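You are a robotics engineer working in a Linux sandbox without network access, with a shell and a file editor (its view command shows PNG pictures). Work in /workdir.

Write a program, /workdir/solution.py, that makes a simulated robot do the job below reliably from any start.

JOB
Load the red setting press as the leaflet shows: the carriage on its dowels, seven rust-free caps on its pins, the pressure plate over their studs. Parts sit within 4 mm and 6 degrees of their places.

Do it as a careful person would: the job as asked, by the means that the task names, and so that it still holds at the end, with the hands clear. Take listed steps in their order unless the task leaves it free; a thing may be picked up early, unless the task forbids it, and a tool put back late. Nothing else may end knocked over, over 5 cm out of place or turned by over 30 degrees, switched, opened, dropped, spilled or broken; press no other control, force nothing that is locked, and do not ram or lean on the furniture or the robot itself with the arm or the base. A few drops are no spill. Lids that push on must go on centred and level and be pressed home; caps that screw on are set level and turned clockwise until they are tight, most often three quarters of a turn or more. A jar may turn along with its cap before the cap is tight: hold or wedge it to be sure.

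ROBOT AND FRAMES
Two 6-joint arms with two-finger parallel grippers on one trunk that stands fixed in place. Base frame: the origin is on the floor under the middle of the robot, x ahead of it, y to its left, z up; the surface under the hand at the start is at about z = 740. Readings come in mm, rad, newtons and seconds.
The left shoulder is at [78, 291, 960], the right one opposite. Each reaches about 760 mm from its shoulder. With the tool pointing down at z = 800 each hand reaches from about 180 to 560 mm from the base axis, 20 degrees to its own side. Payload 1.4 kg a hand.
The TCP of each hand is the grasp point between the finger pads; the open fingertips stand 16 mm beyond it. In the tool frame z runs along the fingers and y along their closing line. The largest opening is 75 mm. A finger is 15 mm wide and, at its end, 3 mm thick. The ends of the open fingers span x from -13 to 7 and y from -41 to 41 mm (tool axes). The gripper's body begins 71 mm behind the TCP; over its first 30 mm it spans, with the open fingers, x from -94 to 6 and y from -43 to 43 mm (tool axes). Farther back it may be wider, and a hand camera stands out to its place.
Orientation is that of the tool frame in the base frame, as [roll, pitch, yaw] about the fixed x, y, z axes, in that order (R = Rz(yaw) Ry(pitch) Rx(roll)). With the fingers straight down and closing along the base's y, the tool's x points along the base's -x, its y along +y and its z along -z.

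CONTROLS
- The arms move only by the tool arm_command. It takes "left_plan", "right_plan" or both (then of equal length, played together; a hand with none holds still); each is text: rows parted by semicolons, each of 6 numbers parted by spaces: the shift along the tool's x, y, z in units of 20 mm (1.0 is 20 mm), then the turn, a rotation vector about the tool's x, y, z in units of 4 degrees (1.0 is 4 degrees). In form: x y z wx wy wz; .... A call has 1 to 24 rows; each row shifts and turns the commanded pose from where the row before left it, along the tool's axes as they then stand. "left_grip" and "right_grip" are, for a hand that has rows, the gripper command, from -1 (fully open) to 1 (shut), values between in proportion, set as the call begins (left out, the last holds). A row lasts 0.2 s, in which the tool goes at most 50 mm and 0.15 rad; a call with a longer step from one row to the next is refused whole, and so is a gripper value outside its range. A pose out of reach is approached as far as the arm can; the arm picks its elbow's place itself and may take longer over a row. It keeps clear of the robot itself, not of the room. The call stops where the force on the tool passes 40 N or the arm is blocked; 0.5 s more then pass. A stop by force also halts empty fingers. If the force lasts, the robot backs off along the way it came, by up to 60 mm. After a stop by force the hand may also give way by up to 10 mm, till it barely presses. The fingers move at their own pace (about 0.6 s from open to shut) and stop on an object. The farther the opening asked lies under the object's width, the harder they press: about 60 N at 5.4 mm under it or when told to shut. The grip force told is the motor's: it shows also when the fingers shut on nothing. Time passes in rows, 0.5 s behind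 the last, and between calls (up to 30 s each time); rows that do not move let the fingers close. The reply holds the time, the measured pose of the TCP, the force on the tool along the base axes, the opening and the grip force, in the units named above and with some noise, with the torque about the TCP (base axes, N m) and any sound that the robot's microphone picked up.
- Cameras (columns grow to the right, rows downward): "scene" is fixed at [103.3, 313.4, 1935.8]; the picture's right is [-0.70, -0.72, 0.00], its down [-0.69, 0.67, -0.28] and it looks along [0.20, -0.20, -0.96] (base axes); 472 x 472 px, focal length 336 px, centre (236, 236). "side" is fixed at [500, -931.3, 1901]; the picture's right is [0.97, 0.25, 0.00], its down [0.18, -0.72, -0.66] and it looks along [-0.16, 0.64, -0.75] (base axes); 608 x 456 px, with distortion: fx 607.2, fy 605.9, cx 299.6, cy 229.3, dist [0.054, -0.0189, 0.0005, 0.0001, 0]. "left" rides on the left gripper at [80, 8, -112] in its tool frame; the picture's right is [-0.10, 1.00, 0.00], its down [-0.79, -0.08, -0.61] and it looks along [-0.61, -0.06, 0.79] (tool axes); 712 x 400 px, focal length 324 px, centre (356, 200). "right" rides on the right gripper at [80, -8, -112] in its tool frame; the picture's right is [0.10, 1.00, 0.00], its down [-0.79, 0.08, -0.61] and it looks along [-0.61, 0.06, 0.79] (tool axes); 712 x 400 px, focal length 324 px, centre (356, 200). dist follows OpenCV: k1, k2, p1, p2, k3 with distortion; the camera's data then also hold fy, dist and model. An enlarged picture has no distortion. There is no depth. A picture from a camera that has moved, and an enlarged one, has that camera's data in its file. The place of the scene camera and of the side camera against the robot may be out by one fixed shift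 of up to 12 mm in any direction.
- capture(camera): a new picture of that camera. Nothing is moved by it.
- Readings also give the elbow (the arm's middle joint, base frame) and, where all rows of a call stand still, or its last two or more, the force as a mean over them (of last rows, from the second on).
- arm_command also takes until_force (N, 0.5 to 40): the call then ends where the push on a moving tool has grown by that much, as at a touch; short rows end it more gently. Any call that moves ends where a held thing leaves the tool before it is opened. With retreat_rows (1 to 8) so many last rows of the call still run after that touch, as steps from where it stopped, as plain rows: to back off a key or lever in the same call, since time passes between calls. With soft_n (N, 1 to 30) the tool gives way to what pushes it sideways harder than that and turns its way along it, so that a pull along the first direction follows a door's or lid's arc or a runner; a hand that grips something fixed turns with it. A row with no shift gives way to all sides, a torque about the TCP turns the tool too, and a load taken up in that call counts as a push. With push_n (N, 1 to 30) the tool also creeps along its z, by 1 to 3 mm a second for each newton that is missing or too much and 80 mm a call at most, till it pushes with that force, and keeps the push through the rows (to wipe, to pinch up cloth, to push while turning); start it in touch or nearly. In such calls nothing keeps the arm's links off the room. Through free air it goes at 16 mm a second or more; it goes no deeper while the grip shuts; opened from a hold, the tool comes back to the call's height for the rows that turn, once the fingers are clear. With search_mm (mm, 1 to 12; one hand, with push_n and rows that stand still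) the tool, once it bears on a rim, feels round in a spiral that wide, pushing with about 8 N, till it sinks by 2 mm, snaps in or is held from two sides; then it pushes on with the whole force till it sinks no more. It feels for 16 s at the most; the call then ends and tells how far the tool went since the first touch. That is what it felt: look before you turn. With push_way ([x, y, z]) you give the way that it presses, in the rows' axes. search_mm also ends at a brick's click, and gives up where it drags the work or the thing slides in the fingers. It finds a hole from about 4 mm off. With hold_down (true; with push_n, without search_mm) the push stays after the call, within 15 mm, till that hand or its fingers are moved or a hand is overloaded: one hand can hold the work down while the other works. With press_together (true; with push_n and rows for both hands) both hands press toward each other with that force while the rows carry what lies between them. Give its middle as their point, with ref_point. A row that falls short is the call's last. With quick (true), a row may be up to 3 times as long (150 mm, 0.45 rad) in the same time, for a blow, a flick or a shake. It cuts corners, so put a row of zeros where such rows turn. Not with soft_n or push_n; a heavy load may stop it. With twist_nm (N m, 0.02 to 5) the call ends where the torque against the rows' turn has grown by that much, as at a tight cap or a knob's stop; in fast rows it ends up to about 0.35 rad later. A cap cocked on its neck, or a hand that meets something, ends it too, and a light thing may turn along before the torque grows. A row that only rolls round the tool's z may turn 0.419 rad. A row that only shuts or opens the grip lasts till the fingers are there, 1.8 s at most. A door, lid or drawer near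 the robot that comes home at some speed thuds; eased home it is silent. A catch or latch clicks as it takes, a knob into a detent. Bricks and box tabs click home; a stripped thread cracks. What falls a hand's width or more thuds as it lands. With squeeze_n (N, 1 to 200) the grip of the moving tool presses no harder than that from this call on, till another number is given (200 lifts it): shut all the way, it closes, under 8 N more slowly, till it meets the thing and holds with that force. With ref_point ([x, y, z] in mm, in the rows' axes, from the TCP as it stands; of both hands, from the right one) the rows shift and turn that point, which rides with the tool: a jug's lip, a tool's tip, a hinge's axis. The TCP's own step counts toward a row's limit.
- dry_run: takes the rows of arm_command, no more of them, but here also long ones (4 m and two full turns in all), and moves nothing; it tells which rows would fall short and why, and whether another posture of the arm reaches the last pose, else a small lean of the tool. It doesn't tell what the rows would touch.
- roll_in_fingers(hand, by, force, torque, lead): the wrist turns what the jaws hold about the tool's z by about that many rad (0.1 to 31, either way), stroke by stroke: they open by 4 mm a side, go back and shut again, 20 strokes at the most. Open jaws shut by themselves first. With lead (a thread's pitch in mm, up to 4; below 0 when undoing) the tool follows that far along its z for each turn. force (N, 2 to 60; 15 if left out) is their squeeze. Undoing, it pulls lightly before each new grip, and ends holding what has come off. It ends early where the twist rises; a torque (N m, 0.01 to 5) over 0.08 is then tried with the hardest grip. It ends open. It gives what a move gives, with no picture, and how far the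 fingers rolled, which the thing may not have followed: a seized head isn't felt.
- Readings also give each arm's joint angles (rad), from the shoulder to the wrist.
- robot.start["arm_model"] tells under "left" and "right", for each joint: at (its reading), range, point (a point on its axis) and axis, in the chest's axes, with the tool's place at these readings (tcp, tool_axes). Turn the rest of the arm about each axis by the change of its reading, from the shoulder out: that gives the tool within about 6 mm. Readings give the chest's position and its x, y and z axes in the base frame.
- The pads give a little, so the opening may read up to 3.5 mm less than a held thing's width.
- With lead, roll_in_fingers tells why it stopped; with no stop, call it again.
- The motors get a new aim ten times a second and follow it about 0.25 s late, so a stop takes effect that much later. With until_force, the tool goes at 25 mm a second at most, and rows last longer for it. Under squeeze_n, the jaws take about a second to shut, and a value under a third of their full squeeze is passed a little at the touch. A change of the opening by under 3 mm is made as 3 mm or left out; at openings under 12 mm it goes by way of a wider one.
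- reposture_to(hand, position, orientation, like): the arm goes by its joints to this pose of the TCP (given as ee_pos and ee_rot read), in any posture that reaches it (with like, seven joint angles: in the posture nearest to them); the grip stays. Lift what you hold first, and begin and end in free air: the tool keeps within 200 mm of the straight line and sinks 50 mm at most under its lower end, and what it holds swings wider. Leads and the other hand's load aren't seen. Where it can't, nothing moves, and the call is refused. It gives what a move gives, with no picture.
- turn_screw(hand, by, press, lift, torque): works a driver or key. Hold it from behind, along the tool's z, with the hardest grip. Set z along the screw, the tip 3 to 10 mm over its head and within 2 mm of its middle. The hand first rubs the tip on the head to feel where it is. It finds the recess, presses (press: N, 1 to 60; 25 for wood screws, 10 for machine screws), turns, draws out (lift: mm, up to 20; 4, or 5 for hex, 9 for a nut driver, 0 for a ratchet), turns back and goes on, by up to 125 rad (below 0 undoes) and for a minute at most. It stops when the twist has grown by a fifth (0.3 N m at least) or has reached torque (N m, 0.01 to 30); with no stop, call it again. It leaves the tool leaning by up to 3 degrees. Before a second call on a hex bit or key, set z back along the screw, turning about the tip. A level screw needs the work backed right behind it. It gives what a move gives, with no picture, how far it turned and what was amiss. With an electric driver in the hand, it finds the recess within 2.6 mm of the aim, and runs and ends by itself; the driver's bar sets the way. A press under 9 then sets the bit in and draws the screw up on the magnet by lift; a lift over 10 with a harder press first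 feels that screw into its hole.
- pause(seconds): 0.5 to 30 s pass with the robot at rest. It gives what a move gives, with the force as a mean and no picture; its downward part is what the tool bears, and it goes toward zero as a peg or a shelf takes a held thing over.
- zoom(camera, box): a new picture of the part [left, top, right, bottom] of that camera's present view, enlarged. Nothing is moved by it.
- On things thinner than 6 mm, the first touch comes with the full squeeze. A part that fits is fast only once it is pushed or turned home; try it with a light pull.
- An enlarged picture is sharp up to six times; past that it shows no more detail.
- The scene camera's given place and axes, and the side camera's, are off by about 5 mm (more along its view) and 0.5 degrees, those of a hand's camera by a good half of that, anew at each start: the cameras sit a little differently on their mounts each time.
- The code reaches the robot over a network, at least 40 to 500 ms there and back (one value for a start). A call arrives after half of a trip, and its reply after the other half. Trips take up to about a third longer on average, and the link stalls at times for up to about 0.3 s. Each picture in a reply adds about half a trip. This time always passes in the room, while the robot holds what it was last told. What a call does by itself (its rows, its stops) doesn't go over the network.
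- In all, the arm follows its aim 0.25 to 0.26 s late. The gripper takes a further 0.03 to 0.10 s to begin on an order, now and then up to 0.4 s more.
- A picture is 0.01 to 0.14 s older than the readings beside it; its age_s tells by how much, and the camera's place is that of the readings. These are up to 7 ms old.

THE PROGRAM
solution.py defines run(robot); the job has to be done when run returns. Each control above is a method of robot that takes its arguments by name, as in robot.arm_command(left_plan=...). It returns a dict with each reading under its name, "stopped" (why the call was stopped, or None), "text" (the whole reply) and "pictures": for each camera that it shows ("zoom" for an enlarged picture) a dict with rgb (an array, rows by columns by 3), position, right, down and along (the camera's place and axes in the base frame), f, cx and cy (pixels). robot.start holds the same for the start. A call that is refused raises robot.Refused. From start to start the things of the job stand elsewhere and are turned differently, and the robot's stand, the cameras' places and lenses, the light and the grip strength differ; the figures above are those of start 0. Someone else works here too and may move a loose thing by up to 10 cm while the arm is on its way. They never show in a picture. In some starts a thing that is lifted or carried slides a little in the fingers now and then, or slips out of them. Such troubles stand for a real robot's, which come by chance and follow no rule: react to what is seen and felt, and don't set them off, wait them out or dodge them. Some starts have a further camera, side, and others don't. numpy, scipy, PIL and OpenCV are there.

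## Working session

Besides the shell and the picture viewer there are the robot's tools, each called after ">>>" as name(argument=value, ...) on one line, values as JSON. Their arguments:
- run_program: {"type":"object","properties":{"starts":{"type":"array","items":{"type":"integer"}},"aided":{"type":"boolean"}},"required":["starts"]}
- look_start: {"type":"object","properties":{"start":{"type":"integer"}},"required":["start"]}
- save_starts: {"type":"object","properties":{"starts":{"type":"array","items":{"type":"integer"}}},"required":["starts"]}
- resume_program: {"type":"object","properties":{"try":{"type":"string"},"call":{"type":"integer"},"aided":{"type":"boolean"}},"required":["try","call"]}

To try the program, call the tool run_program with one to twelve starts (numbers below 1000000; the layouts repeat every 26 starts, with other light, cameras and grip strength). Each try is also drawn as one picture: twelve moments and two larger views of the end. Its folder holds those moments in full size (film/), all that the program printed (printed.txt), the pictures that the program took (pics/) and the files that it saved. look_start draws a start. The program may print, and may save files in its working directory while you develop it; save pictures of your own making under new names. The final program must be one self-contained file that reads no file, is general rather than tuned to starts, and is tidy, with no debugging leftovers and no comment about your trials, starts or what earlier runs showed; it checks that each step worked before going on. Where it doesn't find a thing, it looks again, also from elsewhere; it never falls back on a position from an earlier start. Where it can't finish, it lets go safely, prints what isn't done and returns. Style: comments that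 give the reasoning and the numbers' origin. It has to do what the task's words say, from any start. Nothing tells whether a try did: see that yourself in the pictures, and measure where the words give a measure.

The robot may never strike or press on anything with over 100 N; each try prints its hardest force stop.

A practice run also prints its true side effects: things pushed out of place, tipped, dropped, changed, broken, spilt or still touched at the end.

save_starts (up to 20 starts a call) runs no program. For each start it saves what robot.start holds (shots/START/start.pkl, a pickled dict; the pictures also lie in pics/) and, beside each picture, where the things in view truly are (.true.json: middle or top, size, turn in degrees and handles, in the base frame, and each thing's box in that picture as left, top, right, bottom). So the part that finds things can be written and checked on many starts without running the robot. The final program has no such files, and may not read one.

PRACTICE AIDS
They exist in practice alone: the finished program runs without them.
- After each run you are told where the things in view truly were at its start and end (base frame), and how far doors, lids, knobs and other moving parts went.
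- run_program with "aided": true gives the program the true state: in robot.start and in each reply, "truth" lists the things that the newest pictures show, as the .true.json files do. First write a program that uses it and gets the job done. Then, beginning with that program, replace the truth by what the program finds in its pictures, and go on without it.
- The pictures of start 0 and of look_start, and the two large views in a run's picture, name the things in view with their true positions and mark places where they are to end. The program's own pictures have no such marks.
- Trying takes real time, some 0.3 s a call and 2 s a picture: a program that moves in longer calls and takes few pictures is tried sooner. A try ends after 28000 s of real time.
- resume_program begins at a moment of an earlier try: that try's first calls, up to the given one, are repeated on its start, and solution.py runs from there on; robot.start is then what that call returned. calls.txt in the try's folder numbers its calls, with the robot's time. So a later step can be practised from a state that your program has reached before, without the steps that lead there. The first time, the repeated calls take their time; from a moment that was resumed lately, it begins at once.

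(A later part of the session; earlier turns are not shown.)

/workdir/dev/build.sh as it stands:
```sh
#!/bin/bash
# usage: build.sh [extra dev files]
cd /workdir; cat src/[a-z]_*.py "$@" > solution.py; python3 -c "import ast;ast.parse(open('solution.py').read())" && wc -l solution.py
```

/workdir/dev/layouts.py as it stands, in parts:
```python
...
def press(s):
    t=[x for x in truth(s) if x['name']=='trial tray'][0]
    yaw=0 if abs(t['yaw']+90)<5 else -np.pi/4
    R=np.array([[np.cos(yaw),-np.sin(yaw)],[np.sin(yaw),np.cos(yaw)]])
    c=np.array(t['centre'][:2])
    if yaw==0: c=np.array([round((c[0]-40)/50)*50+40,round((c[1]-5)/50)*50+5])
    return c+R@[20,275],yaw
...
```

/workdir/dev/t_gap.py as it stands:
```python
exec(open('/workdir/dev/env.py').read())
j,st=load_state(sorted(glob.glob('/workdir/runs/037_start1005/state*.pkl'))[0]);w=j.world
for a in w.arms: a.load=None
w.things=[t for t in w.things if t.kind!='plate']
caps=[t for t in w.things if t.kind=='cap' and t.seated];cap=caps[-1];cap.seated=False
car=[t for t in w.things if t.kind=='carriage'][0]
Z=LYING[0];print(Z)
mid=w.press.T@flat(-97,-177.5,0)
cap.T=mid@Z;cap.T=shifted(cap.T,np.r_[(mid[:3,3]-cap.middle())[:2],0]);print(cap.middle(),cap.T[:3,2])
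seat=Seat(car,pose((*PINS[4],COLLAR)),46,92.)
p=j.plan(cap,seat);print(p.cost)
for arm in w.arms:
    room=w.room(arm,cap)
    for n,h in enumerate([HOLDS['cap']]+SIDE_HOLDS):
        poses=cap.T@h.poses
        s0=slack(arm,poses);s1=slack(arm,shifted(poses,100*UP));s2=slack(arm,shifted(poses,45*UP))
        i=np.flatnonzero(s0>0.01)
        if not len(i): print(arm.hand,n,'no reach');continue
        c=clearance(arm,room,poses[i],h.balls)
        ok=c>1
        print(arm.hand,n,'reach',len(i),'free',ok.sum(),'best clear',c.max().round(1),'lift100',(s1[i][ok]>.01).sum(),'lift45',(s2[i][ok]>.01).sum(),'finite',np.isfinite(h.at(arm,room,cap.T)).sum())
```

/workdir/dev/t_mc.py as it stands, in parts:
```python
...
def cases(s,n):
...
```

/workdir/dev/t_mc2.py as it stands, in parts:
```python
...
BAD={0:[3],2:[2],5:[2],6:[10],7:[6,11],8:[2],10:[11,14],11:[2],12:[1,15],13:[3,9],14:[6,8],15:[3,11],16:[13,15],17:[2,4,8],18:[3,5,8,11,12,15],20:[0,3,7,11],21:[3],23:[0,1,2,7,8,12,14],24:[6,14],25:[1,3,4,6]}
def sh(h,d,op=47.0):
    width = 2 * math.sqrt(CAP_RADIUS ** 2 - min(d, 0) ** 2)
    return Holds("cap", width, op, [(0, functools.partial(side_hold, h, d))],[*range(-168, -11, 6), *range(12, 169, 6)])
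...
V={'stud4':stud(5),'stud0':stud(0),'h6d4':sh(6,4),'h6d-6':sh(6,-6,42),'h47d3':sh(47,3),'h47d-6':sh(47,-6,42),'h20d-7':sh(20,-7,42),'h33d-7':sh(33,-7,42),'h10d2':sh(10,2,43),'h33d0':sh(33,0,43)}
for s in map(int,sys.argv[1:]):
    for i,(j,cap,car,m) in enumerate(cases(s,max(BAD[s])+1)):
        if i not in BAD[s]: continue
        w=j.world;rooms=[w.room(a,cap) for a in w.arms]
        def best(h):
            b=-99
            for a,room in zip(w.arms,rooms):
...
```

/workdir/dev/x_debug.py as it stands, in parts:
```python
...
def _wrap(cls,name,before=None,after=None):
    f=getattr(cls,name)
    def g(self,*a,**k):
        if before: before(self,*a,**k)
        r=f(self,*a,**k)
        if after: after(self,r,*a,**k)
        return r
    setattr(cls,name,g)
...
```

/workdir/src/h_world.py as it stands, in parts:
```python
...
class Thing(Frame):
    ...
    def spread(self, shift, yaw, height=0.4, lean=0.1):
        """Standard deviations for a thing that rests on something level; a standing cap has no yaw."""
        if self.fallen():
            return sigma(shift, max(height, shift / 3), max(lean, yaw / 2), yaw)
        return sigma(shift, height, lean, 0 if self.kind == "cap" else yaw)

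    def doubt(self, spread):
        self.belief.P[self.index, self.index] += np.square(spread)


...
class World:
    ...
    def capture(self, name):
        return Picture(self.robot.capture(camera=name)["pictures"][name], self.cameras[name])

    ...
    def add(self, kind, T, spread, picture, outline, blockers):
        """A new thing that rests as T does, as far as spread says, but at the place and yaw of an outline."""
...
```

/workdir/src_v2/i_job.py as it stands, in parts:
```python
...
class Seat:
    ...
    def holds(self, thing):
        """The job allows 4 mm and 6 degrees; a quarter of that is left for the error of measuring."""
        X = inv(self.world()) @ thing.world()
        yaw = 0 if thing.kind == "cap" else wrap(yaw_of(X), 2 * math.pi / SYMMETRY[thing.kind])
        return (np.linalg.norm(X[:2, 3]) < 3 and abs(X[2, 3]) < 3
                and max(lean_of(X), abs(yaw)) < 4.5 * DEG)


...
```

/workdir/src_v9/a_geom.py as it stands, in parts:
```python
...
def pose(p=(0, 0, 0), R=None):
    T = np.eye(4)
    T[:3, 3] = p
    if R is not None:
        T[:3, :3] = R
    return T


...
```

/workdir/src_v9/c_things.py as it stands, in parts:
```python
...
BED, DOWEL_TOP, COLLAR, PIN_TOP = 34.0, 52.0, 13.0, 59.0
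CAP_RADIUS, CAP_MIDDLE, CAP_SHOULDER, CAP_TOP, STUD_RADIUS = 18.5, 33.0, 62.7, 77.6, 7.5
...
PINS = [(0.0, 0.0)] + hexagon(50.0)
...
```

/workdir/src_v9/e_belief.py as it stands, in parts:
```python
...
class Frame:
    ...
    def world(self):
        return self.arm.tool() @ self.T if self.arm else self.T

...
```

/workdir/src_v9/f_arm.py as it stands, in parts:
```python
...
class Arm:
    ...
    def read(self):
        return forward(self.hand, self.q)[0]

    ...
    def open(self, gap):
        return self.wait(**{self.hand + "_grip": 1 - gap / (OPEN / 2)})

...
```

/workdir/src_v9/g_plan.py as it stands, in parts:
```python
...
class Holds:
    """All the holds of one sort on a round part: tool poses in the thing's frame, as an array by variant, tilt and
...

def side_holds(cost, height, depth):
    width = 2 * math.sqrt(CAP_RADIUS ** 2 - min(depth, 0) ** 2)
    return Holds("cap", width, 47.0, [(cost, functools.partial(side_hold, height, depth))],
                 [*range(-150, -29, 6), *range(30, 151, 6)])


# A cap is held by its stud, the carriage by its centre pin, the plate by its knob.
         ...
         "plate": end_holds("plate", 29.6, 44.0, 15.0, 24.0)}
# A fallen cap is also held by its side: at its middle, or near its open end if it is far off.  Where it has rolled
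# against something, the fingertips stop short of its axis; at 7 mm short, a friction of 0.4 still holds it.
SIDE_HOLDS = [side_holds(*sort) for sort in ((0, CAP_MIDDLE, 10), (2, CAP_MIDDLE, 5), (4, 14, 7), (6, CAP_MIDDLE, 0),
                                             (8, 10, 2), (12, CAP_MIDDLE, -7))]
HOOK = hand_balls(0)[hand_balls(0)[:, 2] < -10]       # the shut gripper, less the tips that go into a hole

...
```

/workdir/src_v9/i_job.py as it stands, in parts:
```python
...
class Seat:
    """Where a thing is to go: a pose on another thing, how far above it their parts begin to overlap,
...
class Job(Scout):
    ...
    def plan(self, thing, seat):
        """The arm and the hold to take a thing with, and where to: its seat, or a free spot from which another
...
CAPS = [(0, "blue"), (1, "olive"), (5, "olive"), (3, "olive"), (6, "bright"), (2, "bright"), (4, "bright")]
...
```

```bash
cd /workdir; cat > /tmp/e.py <<'EOF'
def rep(f,a,b):
    s=open(f).read(); assert s.count(a)==1,(f,a,s.count(a)); open(f,'w').write(s.replace(a,b))
rep('src/g_plan.py','''def side_holds(cost, height, depth):
    width = 2 * math.sqrt(CAP_RADIUS ** 2 - min(depth, 0) ** 2)
    return Holds("cap", width, 47.0, [(cost, functools.partial(side_hold, height, depth))],
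                 [*range(-150, -29, 6), *range(30, 151, 6)])
''','''def side_holds(cost, height, depth):
    radius = STUD_RADIUS if height > CAP_SHOULDER else CAP_RADIUS
    width = 2 * math.sqrt(radius ** 2 - min(depth, 0) ** 2)
    return Holds("cap", width, width + (7 if depth < 0 else 10), [(cost, functools.partial(side_hold, height, depth))],
                 [*range(-162, -17, 6), *range(18, 163, 6)])
''')
rep('src/g_plan.py','''# against something, the fingertips stop short of its axis; at 7 mm short, a friction of 0.4 still holds it.
SIDE_HOLDS = [side_holds(*sort) for sort in ((0, CAP_MIDDLE, 10), (2, CAP_MIDDLE, 5), (4, 14, 7), (6, CAP_MIDDLE, 0),
                                             (8, 10, 2), (12, CAP_MIDDLE, -7))]
''','''# against something, they take its stud, or stop short of its axis; at 7 mm short, a friction of 0.4 still holds it.
SIDE_HOLDS = [side_holds(*sort) for sort in ((0, CAP_MIDDLE, 10), (2, CAP_MIDDLE, 5), (4, 14, 7), (6, CAP_MIDDLE, 0),
                                             (8, 10, 2), (8, 71, 1), (12, CAP_MIDDLE, -7), (13, 20, -7), (14, 47, -6),
                                             (16, 6, -6))]
''')
rep('src/g_plan.py','''or near its open end if it is far off.  Where it has rolled
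# against something, they take its stud, or stop short of its axis; at 7 mm short, a friction of 0.4 still holds it.''','''or near its open end if it is far off.  Where it has rolled
# against something, the fingertips take its stud, or stop short of its axis: at 7 mm, a friction of 0.4 still holds.''')
s=open('dev/t_mc2.py').read()
s=s[:s.index('def sh(')]+'''for s in map(int,sys.argv[1:]):
    for i,(j,cap,car,m) in enumerate(cases(s,max(BAD[s])+1)):
        if i not in BAD[s]: continue
        t0=time.time();p=j.plan(cap,Seat(car,pose((*PINS[4],COLLAR)),46,92.))
        if p.arm: print(s,i,m[:2].round(),f'{p.cost:.0f}',SIDE_HOLDS.index(p.holds) if p.holds in SIDE_HOLDS else 'end',p.arm.hand,f'{time.time()-t0:.0f}s',flush=True)
'''
open('dev/t_mc3.py','w').write(s)
EOF
python3 /tmp/e.py; awk 'length>120' src/*.py; export OMP_NUM_THREADS=1 OPENBLAS_NUM_THREADS=1; python3 dev/t_gap.py | grep -v "^left"; echo 0 2 5 6 7 8 10 11 12 13 14 15 16 17 18 20 21 23 24 25 | timeout 540 xargs -P 2 -n 2 python3 dev/t_mc3.py 2>&1 | sort -n
```

```text
[[  0.     0.     1.   -13.  ]
 [  0.     1.     0.     0.99]
 [ -1.     0.     0.    18.39]
 [  0.     0.     0.     1.  ]]
[ 262.18 -323.65  758.39] [ 0.71 -0.7   0.  ]
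48.40611552919208
right 0 reach 135 free 0 best clear -2.4 lift100 0 lift45 0 finite 0
right 1 reach 342 free 0 best clear -4.7 lift100 0 lift45 0 finite 0
right 2 reach 341 free 0 best clear -5.8 lift100 0 lift45 0 finite 0
right 3 reach 378 free 0 best clear -3.5 lift100 0 lift45 0 finite 0
right 4 reach 340 free 0 best clear -4.2 lift100 0 lift45 0 finite 0
right 5 reach 390 free 0 best clear -0.2 lift100 0 lift45 0 finite 0
right 6 reach 287 free 0 best clear -2.7 lift100 0 lift45 0 finite 0
right 7 reach 339 free 0 best clear -4.9 lift100 0 lift45 0 finite 0
right 8 reach 357 free 2 best clear 4.7 lift100 2 lift45 2 finite 2
right 9 reach 314 free 0 best clear -5.4 lift100 0 lift45 0 finite 0
right 10 reach 398 free 6 best clear 7.6 lift100 5 lift45 6 finite 5
0 3 [  25. -173.] 43 5 right 53s
5 2 [  12. -172.] 36 6 left 46s
8 2 [-186.  -71.] 51 9 left 42s
10 11 [-223. -190.] 52 7 left 26s
10 14 [-150. -214.] 54 9 left 25s
11 2 [ 313. -266.] 48 7 right 51s
12 1 [ 259. -226.] 50 9 right 28s
12 15 [ -46. -177.] 31 6 right 60s
13 3 [ 282. -202.] 57 8 right 29s
16 15 [ 269. -243.] 55 9 right 33s
17 8 [ -87. -222.] 37 7 right 60s
18 11 [-209. -110.] 56 6 left 26s
18 8 [ 312. -244.] 49 7 right 34s
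20 11 [ 201. -222.] 57 9 right 26s
20 7 [ 150. -379.] 23 5 right 10s
23 0 [-157.   38.] 49 7 left 33s
23 14 [-194. -457.] 55 9 right 27s
24 6 [-107. -175.] 53 9 right 26s
25 1 [ 141. -285.] 58 9 right 26s
25 6 [ 142. -287.] 50 9 right 36s
```

```bash
cd /workdir; cat > dev/x_resume.py <<'EOF'

# ---- test: resume in mid-job; the parts that are already seated are told to the program
DONE=5
class Res:
    def __init__(s,r):
        s.r=r;s.Refused=r.Refused;st=dict(r.pause(seconds=0.5));st['pictures']={}
        for cam in ('scene','left','right','side'):
            try: st['pictures'].update(r.capture(camera=cam)['pictures'])
            except r.Refused: pass
        s.start=st
    def __getattr__(s,n): return getattr(s.r,n)
def _fp(w,r,*a):
    if not r: return
    for kind,T,col in [('carriage',pose((0,0,BED)),None)]+[('cap',pose((*PINS[p],BED+COLLAR)),c) for p,c in CAPS[:DONE]]:
        t=Thing(w.belief,kind,w.press.world()@T);t.doubt(t.spread(2,1));t.seated=True;t.score=.85
        if col: t.votes={col:1}
        w.things.append(t)
    w.may_lie.add('bright')
_wrap(World,'find_press',None,_fp)
_fill=Job.fill
def _f(s,seat,kind,colour=None):
    for t in s.world.things:
        if t.seated and t.kind==kind and np.linalg.norm((t.world()-seat.world())[:3,3])<8 and not seat.thing:
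            seat.thing=t;return
    return _fill(s,seat,kind,colour)
Job.fill=_f
_run2=run
def run(robot): _run2(Res(robot))
EOF
dev/build.sh dev/x_debug.py dev/x_resume.py
```

```text
2078 solution.py
```

>>> resume_program(try="runs/036_start1005", call=345, aided=true)

```text
start 1005: the program ran to its end; ended at 1576 s after 318 calls; force stops 0; side effects: none; picture: runs/038_start1005/film.png
truly, at the start (base frame, mm): setting carriage middle [614.0, 40.0, 769.0], turned 41.0 degrees; blue datum cap middle [333.0, -663.0, 779.0], turned -61.0 degrees; olive trial cap middle [322.0, -123.0, 779.0], turned -28.0 degrees; bright trial cap middle [223.0, -279.0, 779.0], turned -164.0 degrees; olive trial cap middle [462.0, -596.0, 779.0], turned -75.0 degrees; bright trial cap middle [146.0, -515.0, 779.0], turned -179.0 degrees; olive trial cap middle [212.0, -593.0, 779.0], turned -12.0 degrees; bright trial cap middle [60.0, -469.0, 779.0], turned 57.0 degrees; pressure plate middle [737.0, -101.0, 758.0], turned 124.0 degrees; corroded trial cap middle [244.0, -405.0, 785.0], turned -135.0 degrees; trial tray middle [244.0, -449.0, 755.0], turned -135.0 degrees; laundry crate middle [-67.0, -774.0, 775.0], turned -135.0 degrees; two-way radio middle [403.0, -856.0, 832.0], turned -150.0 degrees
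truly, at the end (base frame, mm): setting carriage middle [450.0, -265.0, 803.0], turned -135.0 degrees; blue datum cap middle [450.0, -266.0, 826.0], turned 112.0 degrees; olive trial cap middle [436.0, -217.0, 826.0], turned -117.0 degrees; bright trial cap middle [486.0, -231.0, 826.0], turned -113.0 degrees; olive trial cap middle [497.0, -278.0, 826.0], turned -24.0 degrees; bright trial cap middle [462.0, -313.0, 826.0], turned 157.0 degrees; olive trial cap middle [413.0, -300.0, 826.0], turned 102.0 degrees; bright trial cap middle [403.0, -252.0, 826.0], turned -99.0 degrees; pressure plate middle [449.0, -266.0, 867.0], turned 45.0 degrees; laundry crate middle [-67.0, -774.0, 775.0], turned -135.0 degrees; corroded trial cap middle [245.0, -400.0, 785.0], turned -134.0 degrees; trial tray middle [246.0, -444.0, 755.0], turned -134.0 degrees
The press is loaded.
MB 381 real 885 cpu 546
```

```bash
cd /workdir; grep -v "  pic" runs/038_start1005/log.txt | grep -v "sight\|LEAD" | cut -c1-200 | head -70
```

```text
[20]   found tray19 0.90 [ -16.9 -272.5    0.2] yaw -179.0 lean 0.0
[20]   found plate20 0.97 [ 88.3 322.7   0.2] yaw 79.3 lean 0.0
[20]   found rusty21 0.80 [ -49.  -241.6    6. ] yaw 45.3 lean 0.0
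[50]   found brigh22 0.83 [-136.4 -178.3   18.4] yaw 0.7 lean 89.9
[50] plan brigh22 [-136.4 -178.3   18.4] yaw 0.7 lean 89.9 cost 45.6 right SIDE7 tilt -0 head 136 relay [ 132.9 -411.5] lean 90
[58] inspected brigh22 True [-136.7 -178.5   18.4] yaw 1.4 lean 89.7 TRUE bright [256.0, -322.0, 758.0] y-134.0 t90
[58] plan brigh22 [-136.7 -178.5   18.4] yaw 1.4 lean 89.7 cost 45.9 right SIDE7 tilt -0 head 136 relay [ 120.8 -462.5] lean 90
[58] take brigh22
[59]     right rows 5 {'right_grip': -0.09997566877566433} F [ 0.1  0.  -0.2] gap 40.7 
[70]     right rows 5 {'right_grip': 1.0} F [0.  0.4 1.8] gap 32.6 
[73]   SLID brigh22 [ 1.6 -0.1  2.2] [-0.  -1.4 -0.5] gap 29.5
[73] set_down brigh22
[78]     right rows 9 {'until_force': 15.0} F [ 0.9 -0.9  0.4] gap 0.0 stopped in row 9 (right hand): the held thing left the tool; the commanded pose is now the measured one
[78]     go left [ 5.5  3.8 -7.6] [ 1.5 -1.2 -0.4] F [ 0.9 -0.9  0.4]
[78] CAUGHT
[78] TROUBLE the cap has slipped out
[79]     right rows 5 {'right_grip': 1.0} F [-0.6 -0.1 -0.2] gap 0.0 
[83]   found brigh23 0.70 [ 124.  -474.5   18.5] yaw -167.9 lean 90.0
[83] plan brigh23 [ 124.  -474.5   18.5] yaw -167.9 lean 90.0 cost 7.3 right  tilt 45 head -32 direct
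[86] inspected brigh23 True [ 122.  -473.6   18.6] yaw -170.3 lean 90.0 TRUE bright [171.0, -668.0, 758.0] y58.0 t90
[86] plan brigh23 [ 122.  -473.6   18.6] yaw -170.3 lean 90.0 cost 7.3 right  tilt 45 head -32 direct
[86] take brigh23
[87]     right rows 5 {'right_grip': 0.36} F [ 0.7 -0.6  0.3] gap 24.0 
[96]     right rows 5 {'right_grip': 1.0} F [-1.   1.1  0.5] gap 13.9 
[99] set_down brigh23
[103]   SLID brigh23 [-4.1  0.4  5.9] [0.8 0.4 0.9] gap 14.1
[111]   SLID brigh23 [  8.7  -0.9 -11.3] [ 1.2 -1.   0.8] gap 14.1
[140]     go left [-0.3  0.6 -0.6] [ 0.4  0.  -0.3] F [-1.1  0.1  0.9]
[141]     right rows 5 {'right_grip': 0.36} F [-0.4 -0.3  0. ] gap 24.2 
[143]   set [ 2.2 -0.7  1.1] yaw -19.7 lean 1.0 tilt -47 head 114
[145] inspected brigh23 True [ 2.3 50.6 47.9] yaw -19.8 lean 0.4 TRUE bright [486.0, -231.0, 826.0] y-113.0 t0
[182]   found brigh24 0.62 [-132.  -418.9    0. ] yaw 45.8 lean 0.0
[182] plan brigh24 [-132.  -418.9    0. ] yaw 45.8 lean 0.0 cost 4.8 right  tilt -20 head -90 direct
[184] inspected brigh24 True [-131.8 -421.9    0.1] yaw 45.8 lean 0.0 TRUE bright [60.0, -469.0, 779.0] y57.0 t0
[184] plan brigh24 [-131.8 -421.9    0.1] yaw 45.8 lean 0.0 cost 4.4 right  tilt -20 head -90 direct
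[184] take brigh24
[185]     right rows 5 {'right_grip': 0.36} F [-0.1  0.7  0.3] gap 24.2 
[192]     right rows 5 {'right_grip': 1.0} F [ 0.3 -0.6  1.4] gap 14.1 
[195]   SLID brigh24 [ 2.3 -0.3 -1. ] [-0.1 -1.1 -0.1] gap 14.1
[195] set_down brigh24
[221]     right rows 5 {'right_grip': 0.36} F [-0.6 -0.4  0.6] gap 24.0 
[223]   set [0.7 0.6 0.1] yaw -109.9 lean 0.8 tilt -22 head 114
[225] inspected brigh24 True [-42.6 -23.4  47.4] yaw -110.0 lean 0.5 TRUE bright [403.0, -252.0, 826.0] y-99.0 t0
[225] plan plate20 [ 88.5 322.8  -1.1] yaw 79.3 lean 0.2 cost inf
[228] inspected plate20 True [ 88.5 322.8  -1.1] yaw 79.3 lean 0.2 TRUE pressu [737.0, -101.0, 758.0] y124.0 t0
[228] plan plate20 [ 88.5 322.8  -1.1] yaw 79.3 lean 0.2 cost inf
[228] DRAW plate20
[230] inspected plate20 True [ 88.5 322.8  -1.1] yaw 79.3 lean 0.2 TRUE pressu [737.0, -101.0, 758.0] y124.0 t0
[231]     right rows 5 {'right_grip': 1.0} F [ 1.7  1.1 -0.3] gap 0.0 
[234]     right rows 3 {} F [ 1.6  0.3 -0.4] gap 0.0 out of reach
[234]     go left [4.1 1.3 3.4] [ 0.2 -0.4 -0.1] F [ 1.6  0.3 -0.4]
[234] TROUBLE the hand was stopped (out of reach)
[234] plan plate20 [ 88.5 322.8  -1.1] yaw 79.3 lean 0.2 cost inf
[237] inspected plate20 True [ 88.5 322.8  -1. ] yaw 79.3 lean 0.2 TRUE pressu [737.0, -101.0, 758.0] y124.0 t0
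[237] plan plate20 [ 88.5 322.8  -1. ] yaw 79.3 lean 0.2 cost inf
[237] DRAW plate20
[240] inspected plate20 True [ 88.5 322.8  -1. ] yaw 79.3 lean 0.2 TRUE pressu [737.0, -101.0, 758.0] y124.0 t0
[241]     right rows 5 {'right_grip': 1.0} F [-1.2 -0.3  0.1] gap 0.0 
[265]   found plate25 0.95 [-58.6 259.9   0. ] yaw 53.8 lean 0.0
[265] plan plate25 [-58.6 259.9   0. ] yaw 53.8 lean 0.0 cost 1.0 right  tilt 35 head -2 direct
[268] inspected plate25 True [-58.9 259.9   0.1] yaw 53.8 lean 0.0 TRUE pressu [592.0, -40.0, 758.0] y99.0 t0
[268] plan plate25 [-58.9 259.9   0.1] yaw 53.8 lean 0.0 cost 1.0 right  tilt 35 head -2 direct
[268] take plate25
[269]     right rows 5 {'right_grip': -0.17333333333333334} F [ 0.2  1.  -0.5] gap 44.2 
[285]     right rows 5 {'right_grip': 1.0} F [0.1 1.1 0. ] gap 29.0 
[288]   SLID plate25 [ 0.3 -0.1 -1.6] [-0.1 -0.1 -0.1] gap 29.0
[288] set_down plate25
[291]   SLID plate25 [1.6 0.  2.1] [-1.   0.7 -1.6] gap 28.8
[307]     right rows 5 {'right_grip': -0.17333333333333334} F [-0.6  0.9 -1.1] gap 44.0 
[309]   set [ 0.5 -0.6 -1.2] yaw 0.4 lean 0.2 tilt 37 head -59
```

```bash
cd /workdir; dev/build.sh; awk 'length>120' solution.py; cp solution.py dev/final_v10.py; cp -r src src_v10; diff dev/final_v9.py solution.py
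```

```text
1969 solution.py
1036,1038c1036,1039
<     width = 2 * math.sqrt(CAP_RADIUS ** 2 - min(depth, 0) ** 2)
<     return Holds("cap", width, 47.0, [(cost, functools.partial(side_hold, height, depth))],
<                  [*range(-150, -29, 6), *range(30, 151, 6)])
---
>     radius = STUD_RADIUS if height > CAP_SHOULDER else CAP_RADIUS
>     width = 2 * math.sqrt(radius ** 2 - min(depth, 0) ** 2)
>     return Holds("cap", width, width + (7 if depth < 0 else 10), [(cost, functools.partial(side_hold, height, depth))],
>                  [*range(-162, -17, 6), *range(18, 163, 6)])
1046c1047
< # against something, the fingertips stop short of its axis; at 7 mm short, a friction of 0.4 still holds it.
---
> # against something, the fingertips take its stud, or stop short of its axis: at 7 mm, a friction of 0.4 still holds.
1048c1049,1050
<                                              (8, 10, 2), (12, CAP_MIDDLE, -7))]
---
>                                              (8, 10, 2), (8, 71, 1), (12, CAP_MIDDLE, -7), (13, 20, -7), (14, 47, -6),
>                                              (16, 6, -6))]
```

>>> run_program(starts=[1100,1101,1102,1103,1104,1105,1106,1107,1108,1109,1110,1111], aided=false)

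```text
start 1100: the program ran to its end; ended at 828 s after 396 calls; force stops 0; side effects: none; picture: runs/039_start1100/film.png
truly, at the start (base frame, mm): setting carriage middle [361.0, 502.0, 769.0], turned -67.0 degrees; blue datum cap middle [646.0, -207.0, 779.0], turned 55.0 degrees; olive trial cap middle [332.0, -261.0, 779.0], turned 131.0 degrees; bright trial cap middle [536.0, -294.0, 779.0], turned 144.0 degrees; olive trial cap middle [329.0, 146.0, 779.0], turned -51.0 degrees; bright trial cap middle [291.0, -41.0, 779.0], turned 111.0 degrees; olive trial cap middle [284.0, 24.0, 779.0], turned 7.0 degrees; bright trial cap middle [279.0, -152.0, 779.0], turned -134.0 degrees; pressure plate middle [578.0, 381.0, 758.0], turned -111.0 degrees; corroded trial cap middle [409.0, -113.0, 785.0], turned -90.0 degrees; laundry crate middle [450.0, -595.0, 775.0], turned -90.0 degrees; trial tray middle [440.0, -145.0, 755.0], turned -90.0 degrees
truly, at the end (base frame, mm): setting carriage middle [455.0, 130.0, 803.0], turned -90.0 degrees; blue datum cap middle [454.0, 129.0, 826.0], turned 125.0 degrees; olive trial cap middle [411.0, 153.0, 826.0], turned -113.0 degrees; bright trial cap middle [411.0, 104.0, 826.0], turned -166.0 degrees; olive trial cap middle [454.0, 80.0, 826.0], turned 19.0 degrees; bright trial cap middle [499.0, 105.0, 826.0], turned 165.0 degrees; olive trial cap middle [498.0, 155.0, 826.0], turned 89.0 degrees; bright trial cap middle [454.0, 180.0, 826.0], turned -87.0 degrees; pressure plate middle [454.0, 129.0, 867.0], turned -150.0 degrees
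The press is loaded.

start 1101: the program ran to its end; ended at 763 s after 387 calls; force stops 0; side effects: none; picture: runs/039_start1101/film.png
truly, at the start (base frame, mm): setting carriage middle [325.0, 250.0, 769.0], turned -20.0 degrees; blue datum cap middle [416.0, -196.0, 779.0], turned -113.0 degrees; olive trial cap middle [295.0, 118.0, 779.0], turned -133.0 degrees; bright trial cap middle [385.0, -421.0, 779.0], turned -132.0 degrees; olive trial cap middle [653.0, -282.0, 779.0], turned -14.0 degrees; bright trial cap middle [678.0, -362.0, 779.0], turned 96.0 degrees; olive trial cap middle [294.0, -160.0, 779.0], turned -179.0 degrees; bright trial cap middle [547.0, -195.0, 779.0], turned 118.0 degrees; pressure plate middle [536.0, 227.0, 758.0], turned -47.0 degrees; corroded trial cap middle [408.0, -263.0, 785.0], turned -90.0 degrees; trial tray middle [440.0, -295.0, 755.0], turned -90.0 degrees; laundry crate middle [450.0, -745.0, 775.0], turned -90.0 degrees
truly, at the end (base frame, mm): setting carriage middle [455.0, -20.0, 803.0], turned -90.0 degrees; blue datum cap middle [454.0, -21.0, 826.0], turned 166.0 degrees; olive trial cap middle [498.0, 4.0, 826.0], turned -164.0 degrees; bright trial cap middle [498.0, -45.0, 826.0], turned -142.0 degrees; olive trial cap middle [412.0, 5.0, 826.0], turned 45.0 degrees; bright trial cap middle [456.0, 29.0, 826.0], turned 125.0 degrees; olive trial cap middle [454.0, -69.0, 826.0], turned -150.0 degrees; bright trial cap middle [412.0, -46.0, 826.0], turned 27.0 degrees; pressure plate middle [455.0, -21.0, 867.0], turned -30.0 degrees
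The press is loaded.

start 1102: the program ran to its end; ended at 802 s after 382 calls; force stops 0; side effects: none; picture: runs/039_start1102/film.png
truly, at the start (base frame, mm): setting carriage middle [319.0, 540.0, 769.0], turned -82.0 degrees; blue datum cap middle [235.0, 68.0, 779.0], turned -113.0 degrees; olive trial cap middle [387.0, 54.0, 779.0], turned 170.0 degrees; bright trial cap middle [265.0, 213.0, 779.0], turned 108.0 degrees; olive trial cap middle [484.0, -208.0, 779.0], turned -93.0 degrees; bright trial cap middle [406.0, -170.0, 779.0], turned -37.0 degrees; olive trial cap middle [327.0, -193.0, 779.0], turned 66.0 degrees; bright trial cap middle [551.0, 58.0, 779.0], turned 75.0 degrees; pressure plate middle [500.0, 530.0, 758.0], turned 92.0 degrees; laundry crate middle [400.0, -495.0, 775.0], turned -90.0 degrees; corroded trial cap middle [358.0, -13.0, 785.0], turned -90.0 degrees; trial tray middle [390.0, -45.0, 755.0], turned -90.0 degrees
truly, at the end (base frame, mm): setting carriage middle [405.0, 230.0, 803.0], turned -90.0 degrees; blue datum cap middle [406.0, 231.0, 826.0], turned 107.0 degrees; olive trial cap middle [361.0, 253.0, 826.0], turned 140.0 degrees; bright trial cap middle [404.0, 279.0, 826.0], turned -180.0 degrees; olive trial cap middle [404.0, 179.0, 826.0], turned 0.0 degrees; bright trial cap middle [449.0, 204.0, 826.0], turned 45.0 degrees; olive trial cap middle [448.0, 255.0, 826.0], turned 81.0 degrees; bright trial cap middle [361.0, 205.0, 826.0], turned 56.0 degrees; pressure plate middle [405.0, 229.0, 867.0], turned 90.0 degrees
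The press is loaded.

start 1103: the program ran to its end; ended at 978 s after 419 calls; force stops 0; side effects: none; picture: runs/039_start1103/film.png
truly, at the start (base frame, mm): setting carriage middle [381.0, 331.0, 769.0], turned -96.0 degrees; blue datum cap middle [468.0, -210.0, 779.0], turned -134.0 degrees; olive trial cap middle [656.0, -300.0, 779.0], turned 141.0 degrees; bright trial cap middle [376.0, -436.0, 779.0], turned 113.0 degrees; olive trial cap middle [266.0, -205.0, 779.0], turned 14.0 degrees; bright trial cap middle [259.0, -53.0, 779.0], turned 99.0 degrees; olive trial cap middle [260.0, -140.0, 779.0], turned -154.0 degrees; bright trial cap middle [604.0, -202.0, 779.0], turned -96.0 degrees; pressure plate middle [567.0, 326.0, 758.0], turned 91.0 degrees; corroded trial cap middle [403.0, -267.0, 785.0], turned -90.0 degrees; trial tray middle [434.0, -298.0, 755.0], turned -90.0 degrees; laundry crate middle [450.0, -745.0, 775.0], turned -90.0 degrees
truly, at the end (base frame, mm): setting carriage middle [455.0, -20.0, 803.0], turned -90.0 degrees; blue datum cap middle [454.0, -20.0, 826.0], turned 155.0 degrees; olive trial cap middle [410.0, 5.0, 826.0], turned 151.0 degrees; bright trial cap middle [497.0, -45.0, 826.0], turned -128.0 degrees; olive trial cap middle [455.0, -69.0, 826.0], turned 53.0 degrees; bright trial cap middle [456.0, 30.0, 826.0], turned 158.0 degrees; olive trial cap middle [498.0, 5.0, 826.0], turned -115.0 degrees; bright trial cap middle [411.0, -45.0, 826.0], turned -177.0 degrees; pressure plate middle [455.0, -20.0, 867.0], turned 30.0 degrees
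The press is loaded.

start 1104: the program ran to its end; ended at 1173 s after 537 calls; force stops 0; side effects: none; picture: runs/039_start1104/film.png
truly, at the start (base frame, mm): setting carriage middle [414.0, 392.0, 769.0], turned -4.0 degrees; blue datum cap middle [585.0, -325.0, 779.0], turned -69.0 degrees; olive trial cap middle [345.0, -55.0, 779.0], turned 41.0 degrees; bright trial cap middle [522.0, -351.0, 779.0], turned -89.0 degrees; olive trial cap middle [467.0, -230.0, 785.0], turned -89.0 degrees; bright trial cap middle [517.0, -89.0, 779.0], turned 112.0 degrees; olive trial cap middle [394.0, -315.0, 779.0], turned -118.0 degrees; bright trial cap middle [713.0, -121.0, 779.0], turned -109.0 degrees; pressure plate middle [610.0, 357.0, 758.0], turned -74.0 degrees; laundry crate middle [500.0, -645.0, 775.0], turned -90.0 degrees; corroded trial cap middle [466.0, -167.0, 785.0], turned -89.0 degrees; trial tray middle [498.0, -198.0, 755.0], turned -89.0 degrees
truly, at the end (base frame, mm): setting carriage middle [506.0, 80.0, 803.0], turned -90.0 degrees; blue datum cap middle [505.0, 80.0, 826.0], turned -7.0 degrees; olive trial cap middle [548.0, 105.0, 826.0], turned 90.0 degrees; bright trial cap middle [548.0, 54.0, 826.0], turned -100.0 degrees; olive trial cap middle [504.0, 29.0, 826.0], turned -109.0 degrees; bright trial cap middle [504.0, 130.0, 826.0], turned 40.0 degrees; olive trial cap middle [461.0, 103.0, 826.0], turned -7.0 degrees; bright trial cap middle [462.0, 53.0, 826.0], turned -122.0 degrees; pressure plate middle [505.0, 79.0, 867.0], turned -90.0 degrees
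The press is loaded.

start 1105: the program ran to its end; ended at 854 s after 430 calls; force stops 0; side effects: none; picture: runs/039_start1105/film.png
truly, at the start (base frame, mm): setting carriage middle [373.0, 337.0, 769.0], turned -93.0 degrees; blue datum cap middle [679.0, -231.0, 779.0], turned -2.0 degrees; olive trial cap middle [271.0, -262.0, 779.0], turned -114.0 degrees; bright trial cap middle [481.0, -418.0, 779.0], turned -89.0 degrees; olive trial cap middle [635.0, -423.0, 779.0], turned 130.0 degrees; bright trial cap middle [452.0, -192.0, 779.0], turned -84.0 degrees; olive trial cap middle [292.0, -185.0, 779.0], turned -5.0 degrees; bright trial cap middle [331.0, -25.0, 779.0], turned 134.0 degrees; pressure plate middle [560.0, 283.0, 758.0], turned 123.0 degrees; corroded trial cap middle [408.0, -263.0, 785.0], turned -90.0 degrees; trial tray middle [440.0, -295.0, 755.0], turned -90.0 degrees
truly, at the end (base frame, mm): setting carriage middle [455.0, -20.0, 803.0], turned -90.0 degrees; olive trial cap middle [412.0, 6.0, 826.0], turned -115.0 degrees; bright trial cap middle [499.0, -45.0, 826.0], turned -41.0 degrees; olive trial cap middle [455.0, -72.0, 826.0], turned 159.0 degrees; bright trial cap middle [413.0, -46.0, 826.0], turned -174.0 degrees; olive trial cap middle [497.0, 5.0, 826.0], turned 61.0 degrees; bright trial cap middle [456.0, 29.0, 826.0], turned 144.0 degrees; pressure plate middle [454.0, -21.0, 867.0], turned 89.0 degrees
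The press is loaded.

start 1106: the program ran to its end; ended at 776 s after 362 calls; force stops 0; side effects: none; picture: runs/039_start1106/film.png
truly, at the start (base frame, mm): setting carriage middle [413.0, 333.0, 769.0], turned 62.0 degrees; blue datum cap middle [747.0, -216.0, 779.0], turned 105.0 degrees; olive trial cap middle [464.0, -419.0, 779.0], turned -102.0 degrees; bright trial cap middle [345.0, -145.0, 779.0], turned -117.0 degrees; olive trial cap middle [347.0, -9.0, 779.0], turned -77.0 degrees; bright trial cap middle [539.0, -153.0, 779.0], turned 51.0 degrees; olive trial cap middle [426.0, -358.0, 779.0], turned -102.0 degrees; bright trial cap middle [728.0, -153.0, 779.0], turned -66.0 degrees; pressure plate middle [622.0, 327.0, 758.0], turned -155.0 degrees; corroded trial cap middle [459.0, -213.0, 785.0], turned -90.0 degrees; trial tray middle [490.0, -245.0, 755.0], turned -90.0 degrees
truly, at the end (base frame, mm): setting carriage middle [505.0, 30.0, 803.0], turned -90.0 degrees; blue datum cap middle [504.0, 30.0, 826.0], turned 84.0 degrees; olive trial cap middle [505.0, -20.0, 826.0], turned -87.0 degrees; bright trial cap middle [548.0, 5.0, 826.0], turned -85.0 degrees; olive trial cap middle [547.0, 56.0, 826.0], turned -17.0 degrees; bright trial cap middle [506.0, 79.0, 826.0], turned -10.0 degrees; olive trial cap middle [461.0, 54.0, 826.0], turned 7.0 degrees; bright trial cap middle [461.0, 5.0, 826.0], turned -98.0 degrees; pressure plate middle [505.0, 29.0, 867.0], turned -150.0 degrees
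The press is loaded.

start 1107: the program ran to its end; ended at 680 s after 368 calls; force stops 0; side effects: none; picture: runs/039_start1107/film.png
truly, at the start (base frame, mm): setting carriage middle [346.0, 330.0, 769.0], turned -56.0 degrees; blue datum cap middle [297.0, -133.0, 779.0], turned 19.0 degrees; olive trial cap middle [270.0, -300.0, 779.0], turned -152.0 degrees; bright trial cap middle [688.0, -249.0, 779.0], turned 173.0 degrees; olive trial cap middle [296.0, 59.0, 779.0], turned 105.0 degrees; bright trial cap middle [277.0, -43.0, 779.0], turned -169.0 degrees; olive trial cap middle [652.0, -322.0, 779.0], turned -167.0 degrees; bright trial cap middle [529.0, -357.0, 779.0], turned 153.0 degrees; pressure plate middle [554.0, 332.0, 758.0], turned 159.0 degrees; corroded trial cap middle [408.0, -213.0, 785.0], turned -90.0 degrees; trial tray middle [440.0, -245.0, 755.0], turned -90.0 degrees; laundry crate middle [450.0, -695.0, 775.0], turned -90.0 degrees
truly, at the end (base frame, mm): setting carriage middle [455.0, 30.0, 803.0], turned -90.0 degrees; blue datum cap middle [454.0, 31.0, 826.0], turned 50.0 degrees; olive trial cap middle [412.0, 54.0, 826.0], turned 169.0 degrees; bright trial cap middle [412.0, 5.0, 826.0], turned 163.0 degrees; olive trial cap middle [497.0, 56.0, 826.0], turned 173.0 degrees; bright trial cap middle [497.0, 4.0, 826.0], turned -102.0 degrees; olive trial cap middle [454.0, -22.0, 826.0], turned -147.0 degrees; bright trial cap middle [455.0, 79.0, 826.0], turned -176.0 degrees; pressure plate middle [454.0, 30.0, 867.0], turned 90.0 degrees
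The press is loaded.

start 1108: the program ran to its end; ended at 1025 s after 499 calls; force stops 0; side effects: none; picture: runs/039_start1108/film.png
truly, at the start (base frame, mm): setting carriage middle [409.0, 284.0, 769.0], turned 121.0 degrees; blue datum cap middle [717.0, -200.0, 779.0], turned 13.0 degrees; olive trial cap middle [353.0, -4.0, 779.0], turned 59.0 degrees; bright trial cap middle [395.0, -277.0, 785.0], turned -90.0 degrees; olive trial cap middle [634.0, -152.0, 779.0], turned 133.0 degrees; bright trial cap middle [377.0, -103.0, 779.0], turned 154.0 degrees; olive trial cap middle [443.0, -408.0, 779.0], turned 23.0 degrees; bright trial cap middle [479.0, -347.0, 779.0], turned -176.0 degrees; pressure plate middle [616.0, 296.0, 758.0], turned 2.0 degrees; corroded trial cap middle [458.0, -214.0, 785.0], turned -90.0 degrees; trial tray middle [490.0, -245.0, 755.0], turned -90.0 degrees; laundry crate middle [500.0, -695.0, 775.0], turned -90.0 degrees
truly, at the end (base frame, mm): setting carriage middle [505.0, 29.0, 803.0], turned -90.0 degrees; blue datum cap middle [504.0, 28.0, 826.0], turned 14.0 degrees; olive trial cap middle [548.0, 55.0, 826.0], turned 120.0 degrees; bright trial cap middle [462.0, 4.0, 826.0], turned -3.0 degrees; olive trial cap middle [460.0, 54.0, 826.0], turned 84.0 degrees; bright trial cap middle [548.0, 4.0, 826.0], turned 135.0 degrees; olive trial cap middle [505.0, -21.0, 826.0], turned 106.0 degrees; bright trial cap middle [505.0, 78.0, 826.0], turned 13.0 degrees; pressure plate middle [504.0, 28.0, 867.0], turned -30.0 degrees
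The press is loaded.

start 1109: the program ran to its end; ended at 1100 s after 536 calls; force stops 0; side effects: none; picture: runs/039_start1109/film.png
truly, at the start (base frame, mm): setting carriage middle [614.0, 40.0, 769.0], turned 41.0 degrees; blue datum cap middle [333.0, -663.0, 779.0], turned -61.0 degrees; olive trial cap middle [322.0, -122.0, 779.0], turned -28.0 degrees; bright trial cap middle [223.0, -279.0, 779.0], turned -164.0 degrees; olive trial cap middle [462.0, -596.0, 779.0], turned -75.0 degrees; bright trial cap middle [146.0, -515.0, 779.0], turned -178.0 degrees; olive trial cap middle [212.0, -593.0, 779.0], turned -12.0 degrees; bright trial cap middle [60.0, -469.0, 779.0], turned 57.0 degrees; pressure plate middle [737.0, -101.0, 758.0], turned 124.0 degrees; corroded trial cap middle [244.0, -404.0, 785.0], turned -135.0 degrees; trial tray middle [244.0, -449.0, 755.0], turned -135.0 degrees
truly, at the end (base frame, mm): setting carriage middle [449.0, -266.0, 803.0], turned -135.0 degrees; blue datum cap middle [449.0, -266.0, 826.0], turned -9.0 degrees; olive trial cap middle [435.0, -217.0, 826.0], turned -113.0 degrees; bright trial cap middle [483.0, -230.0, 826.0], turned -103.0 degrees; olive trial cap middle [496.0, -279.0, 826.0], turned -46.0 degrees; bright trial cap middle [462.0, -313.0, 826.0], turned -31.0 degrees; olive trial cap middle [414.0, -300.0, 826.0], turned 93.0 degrees; bright trial cap middle [400.0, -254.0, 826.0], turned -108.0 degrees; pressure plate middle [450.0, -266.0, 867.0], turned 45.0 degrees; laundry crate middle [-67.0, -774.0, 775.0], turned -135.0 degrees; corroded trial cap middle [244.0, -404.0, 785.0], turned -135.0 degrees; trial tray middle [244.0, -449.0, 755.0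], turned -135.0 degrees
The press is loaded.

start 1110: the program ran to its end; ended at 753 s after 399 calls; force stops 0; side effects: none; picture: runs/039_start1110/film.png
truly, at the start (base frame, mm): setting carriage middle [317.0, 518.0, 769.0], turned 66.0 degrees; blue datum cap middle [687.0, 37.0, 779.0], turned 47.0 degrees; olive trial cap middle [338.0, 53.0, 779.0], turned 68.0 degrees; bright trial cap middle [225.0, -69.0, 779.0], turned -55.0 degrees; olive trial cap middle [523.0, 54.0, 779.0], turned -98.0 degrees; bright trial cap middle [257.0, -158.0, 779.0], turned 37.0 degrees; olive trial cap middle [257.0, 160.0, 779.0], turned 83.0 degrees; bright trial cap middle [228.0, 59.0, 779.0], turned 7.0 degrees; pressure plate middle [522.0, 499.0, 758.0], turned 22.0 degrees; laundry crate middle [400.0, -495.0, 775.0], turned -90.0 degrees; trial tray middle [390.0, -45.0, 755.0], turned -90.0 degrees; corroded trial cap middle [358.0, -13.0, 785.0], turned -90.0 degrees; two-way radio middle [790.0, -220.0, 832.0], turned -105.0 degrees
truly, at the end (base frame, mm): setting carriage middle [405.0, 230.0, 803.0], turned -90.0 degrees; blue datum cap middle [404.0, 229.0, 826.0], turned 56.0 degrees; olive trial cap middle [404.0, 180.0, 826.0], turned 33.0 degrees; bright trial cap middle [406.0, 280.0, 826.0], turned -3.0 degrees; olive trial cap middle [362.0, 254.0, 826.0], turned -117.0 degrees; bright trial cap middle [448.0, 205.0, 826.0], turned 120.0 degrees; olive trial cap middle [448.0, 254.0, 826.0], turned -157.0 degrees; bright trial cap middle [362.0, 205.0, 826.0], turned 8.0 degrees; pressure plate middle [405.0, 230.0, 867.0], turned 29.0 degrees
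The press is loaded.

start 1111: the program ran to its end; ended at 849 s after 416 calls; force stops 0; side effects: none; picture: runs/039_start1111/film.png
truly, at the start (base frame, mm): setting carriage middle [373.0, 290.0, 769.0], turned -73.0 degrees; blue datum cap middle [349.0, -414.0, 779.0], turned -164.0 degrees; olive trial cap middle [300.0, -63.0, 779.0], turned 66.0 degrees; bright trial cap middle [296.0, -158.0, 779.0], turned 16.0 degrees; olive trial cap middle [628.0, -375.0, 779.0], turned 34.0 degrees; bright trial cap middle [280.0, -381.0, 779.0], turned 89.0 degrees; olive trial cap middle [500.0, -421.0, 779.0], turned -49.0 degrees; bright trial cap middle [656.0, -223.0, 779.0], turned -119.0 degrees; pressure plate middle [549.0, 259.0, 758.0], turned 89.0 degrees; corroded trial cap middle [409.0, -263.0, 785.0], turned -90.0 degrees; trial tray middle [440.0, -295.0, 755.0], turned -90.0 degrees; laundry crate middle [450.0, -745.0, 775.0], turned -90.0 degrees
truly, at the end (base frame, mm): setting carriage middle [456.0, -20.0, 803.0], turned -90.0 degrees; blue datum cap middle [455.0, -19.0, 826.0], turned -34.0 degrees; olive trial cap middle [499.0, 6.0, 826.0], turned 117.0 degrees; bright trial cap middle [498.0, -44.0, 826.0], turned -64.0 degrees; olive trial cap middle [411.0, 5.0, 826.0], turned 84.0 degrees; bright trial cap middle [455.0, 30.0, 826.0], turned 59.0 degrees; olive trial cap middle [455.0, -71.0, 826.0], turned -9.0 degrees; bright trial cap middle [412.0, -45.0, 826.0], turned -170.0 degrees; pressure plate middle [456.0, -20.0, 867.0], turned 30.0 degrees
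The press is loaded.
```

```bash
cd /workdir; cat > dev/t_slips.py <<'EOF'
import sys,glob,cv2,numpy as np,os
# shut, empty fingers: the wedge between the two tips is dark all the way
for d in sorted(glob.glob(sys.argv[1])):
    ep={'left':[],'right':[]};last={'left':False,'right':False}
    for f in sorted(glob.glob(d+'/pics/*_left.png')+glob.glob(d+'/pics/*_right.png'),key=lambda f:int(os.path.basename(f).split('_')[0])):
        n,h=os.path.basename(f)[:-4].split('_');im=cv2.imread(f).astype(float);H,W=im.shape[:2]
        best=999
        for dx in range(-24,25,3):
            c=W//2+dx
            P=np.array([im[y,c+k*int((y-190)*.18+5)] for y in range(int(H*.5),int(H*.72),4) for k in (-1,1)]+[im[y,c+k*3] for y in range(int(H*.44),int(H*.52),3) for k in (-1,1)])
            best=min(best,np.percentile(P.max(1),92)+2*np.percentile(np.ptp(P,axis=1),92))
        shut=best<95
        if shut and not last[h]: ep[h].append(int(n))
        last[h]=shut
    print(d,ep)
EOF
python3 dev/t_slips.py 'runs/039_*'; python3 dev/t_slips.py 'runs/035_start[45][16][13]'; cat runs/039_start1105/pics/*_right.json | head -c 500
```

```text
runs/039_start1100 {'left': [49, 165, 408], 'right': [98]}
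runs/039_start1101 {'left': [52], 'right': []}
runs/039_start1102 {'left': [83, 318], 'right': []}
runs/039_start1103 {'left': [], 'right': []}
runs/039_start1104 {'left': [57, 243], 'right': [111, 170, 195]}
runs/039_start1105 {'left': [164, 433], 'right': [123, 217, 377, 392]}
runs/039_start1106 {'left': [], 'right': []}
runs/039_start1107 {'left': [60, 114, 258], 'right': [200]}
runs/039_start1108 {'left': [64], 'right': [236, 383, 397]}
runs/039_start1109 {'left': [442], 'right': [220, 531]}
runs/039_start1110 {'left': [164, 348, 355, 379], 'right': [98]}
runs/039_start1111 {'left': [], 'right': [206, 303, 391]}
runs/035_start461 {'left': [180, 314], 'right': [112, 197, 243, 382]}
runs/035_start513 {'left': [75, 92, 208, 369, 552], 'right': [228, 263, 430, 519]}
{"position": [250.5, -226.4, 1097.8], "right": [-0.1011, 0.9949, 0.0047], "down": [0.784, 0.0768, 0.6161], "along": [0.6126, 0.0659, -0.7877], "f": 323.9, "cx": 356.0, "cy": 200.0, "age_s": 0.096}{"position": [204.4, -211.5, 1065.3], "right": [-0.6411, 0.7662, -0.042], "down": [0.3302, 0.325, 0.8862], "along": [0.6927, 0.5543, -0.4614], "f": 323.9, "cx": 356.0, "cy": 200.0, "age_s": 0.117}{"position": [313.6, -246.0, 1107.9], "right": [-0.8507, 0.5185, -0.0862], "down": [0.325, 0.6479, 0.689], "
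```

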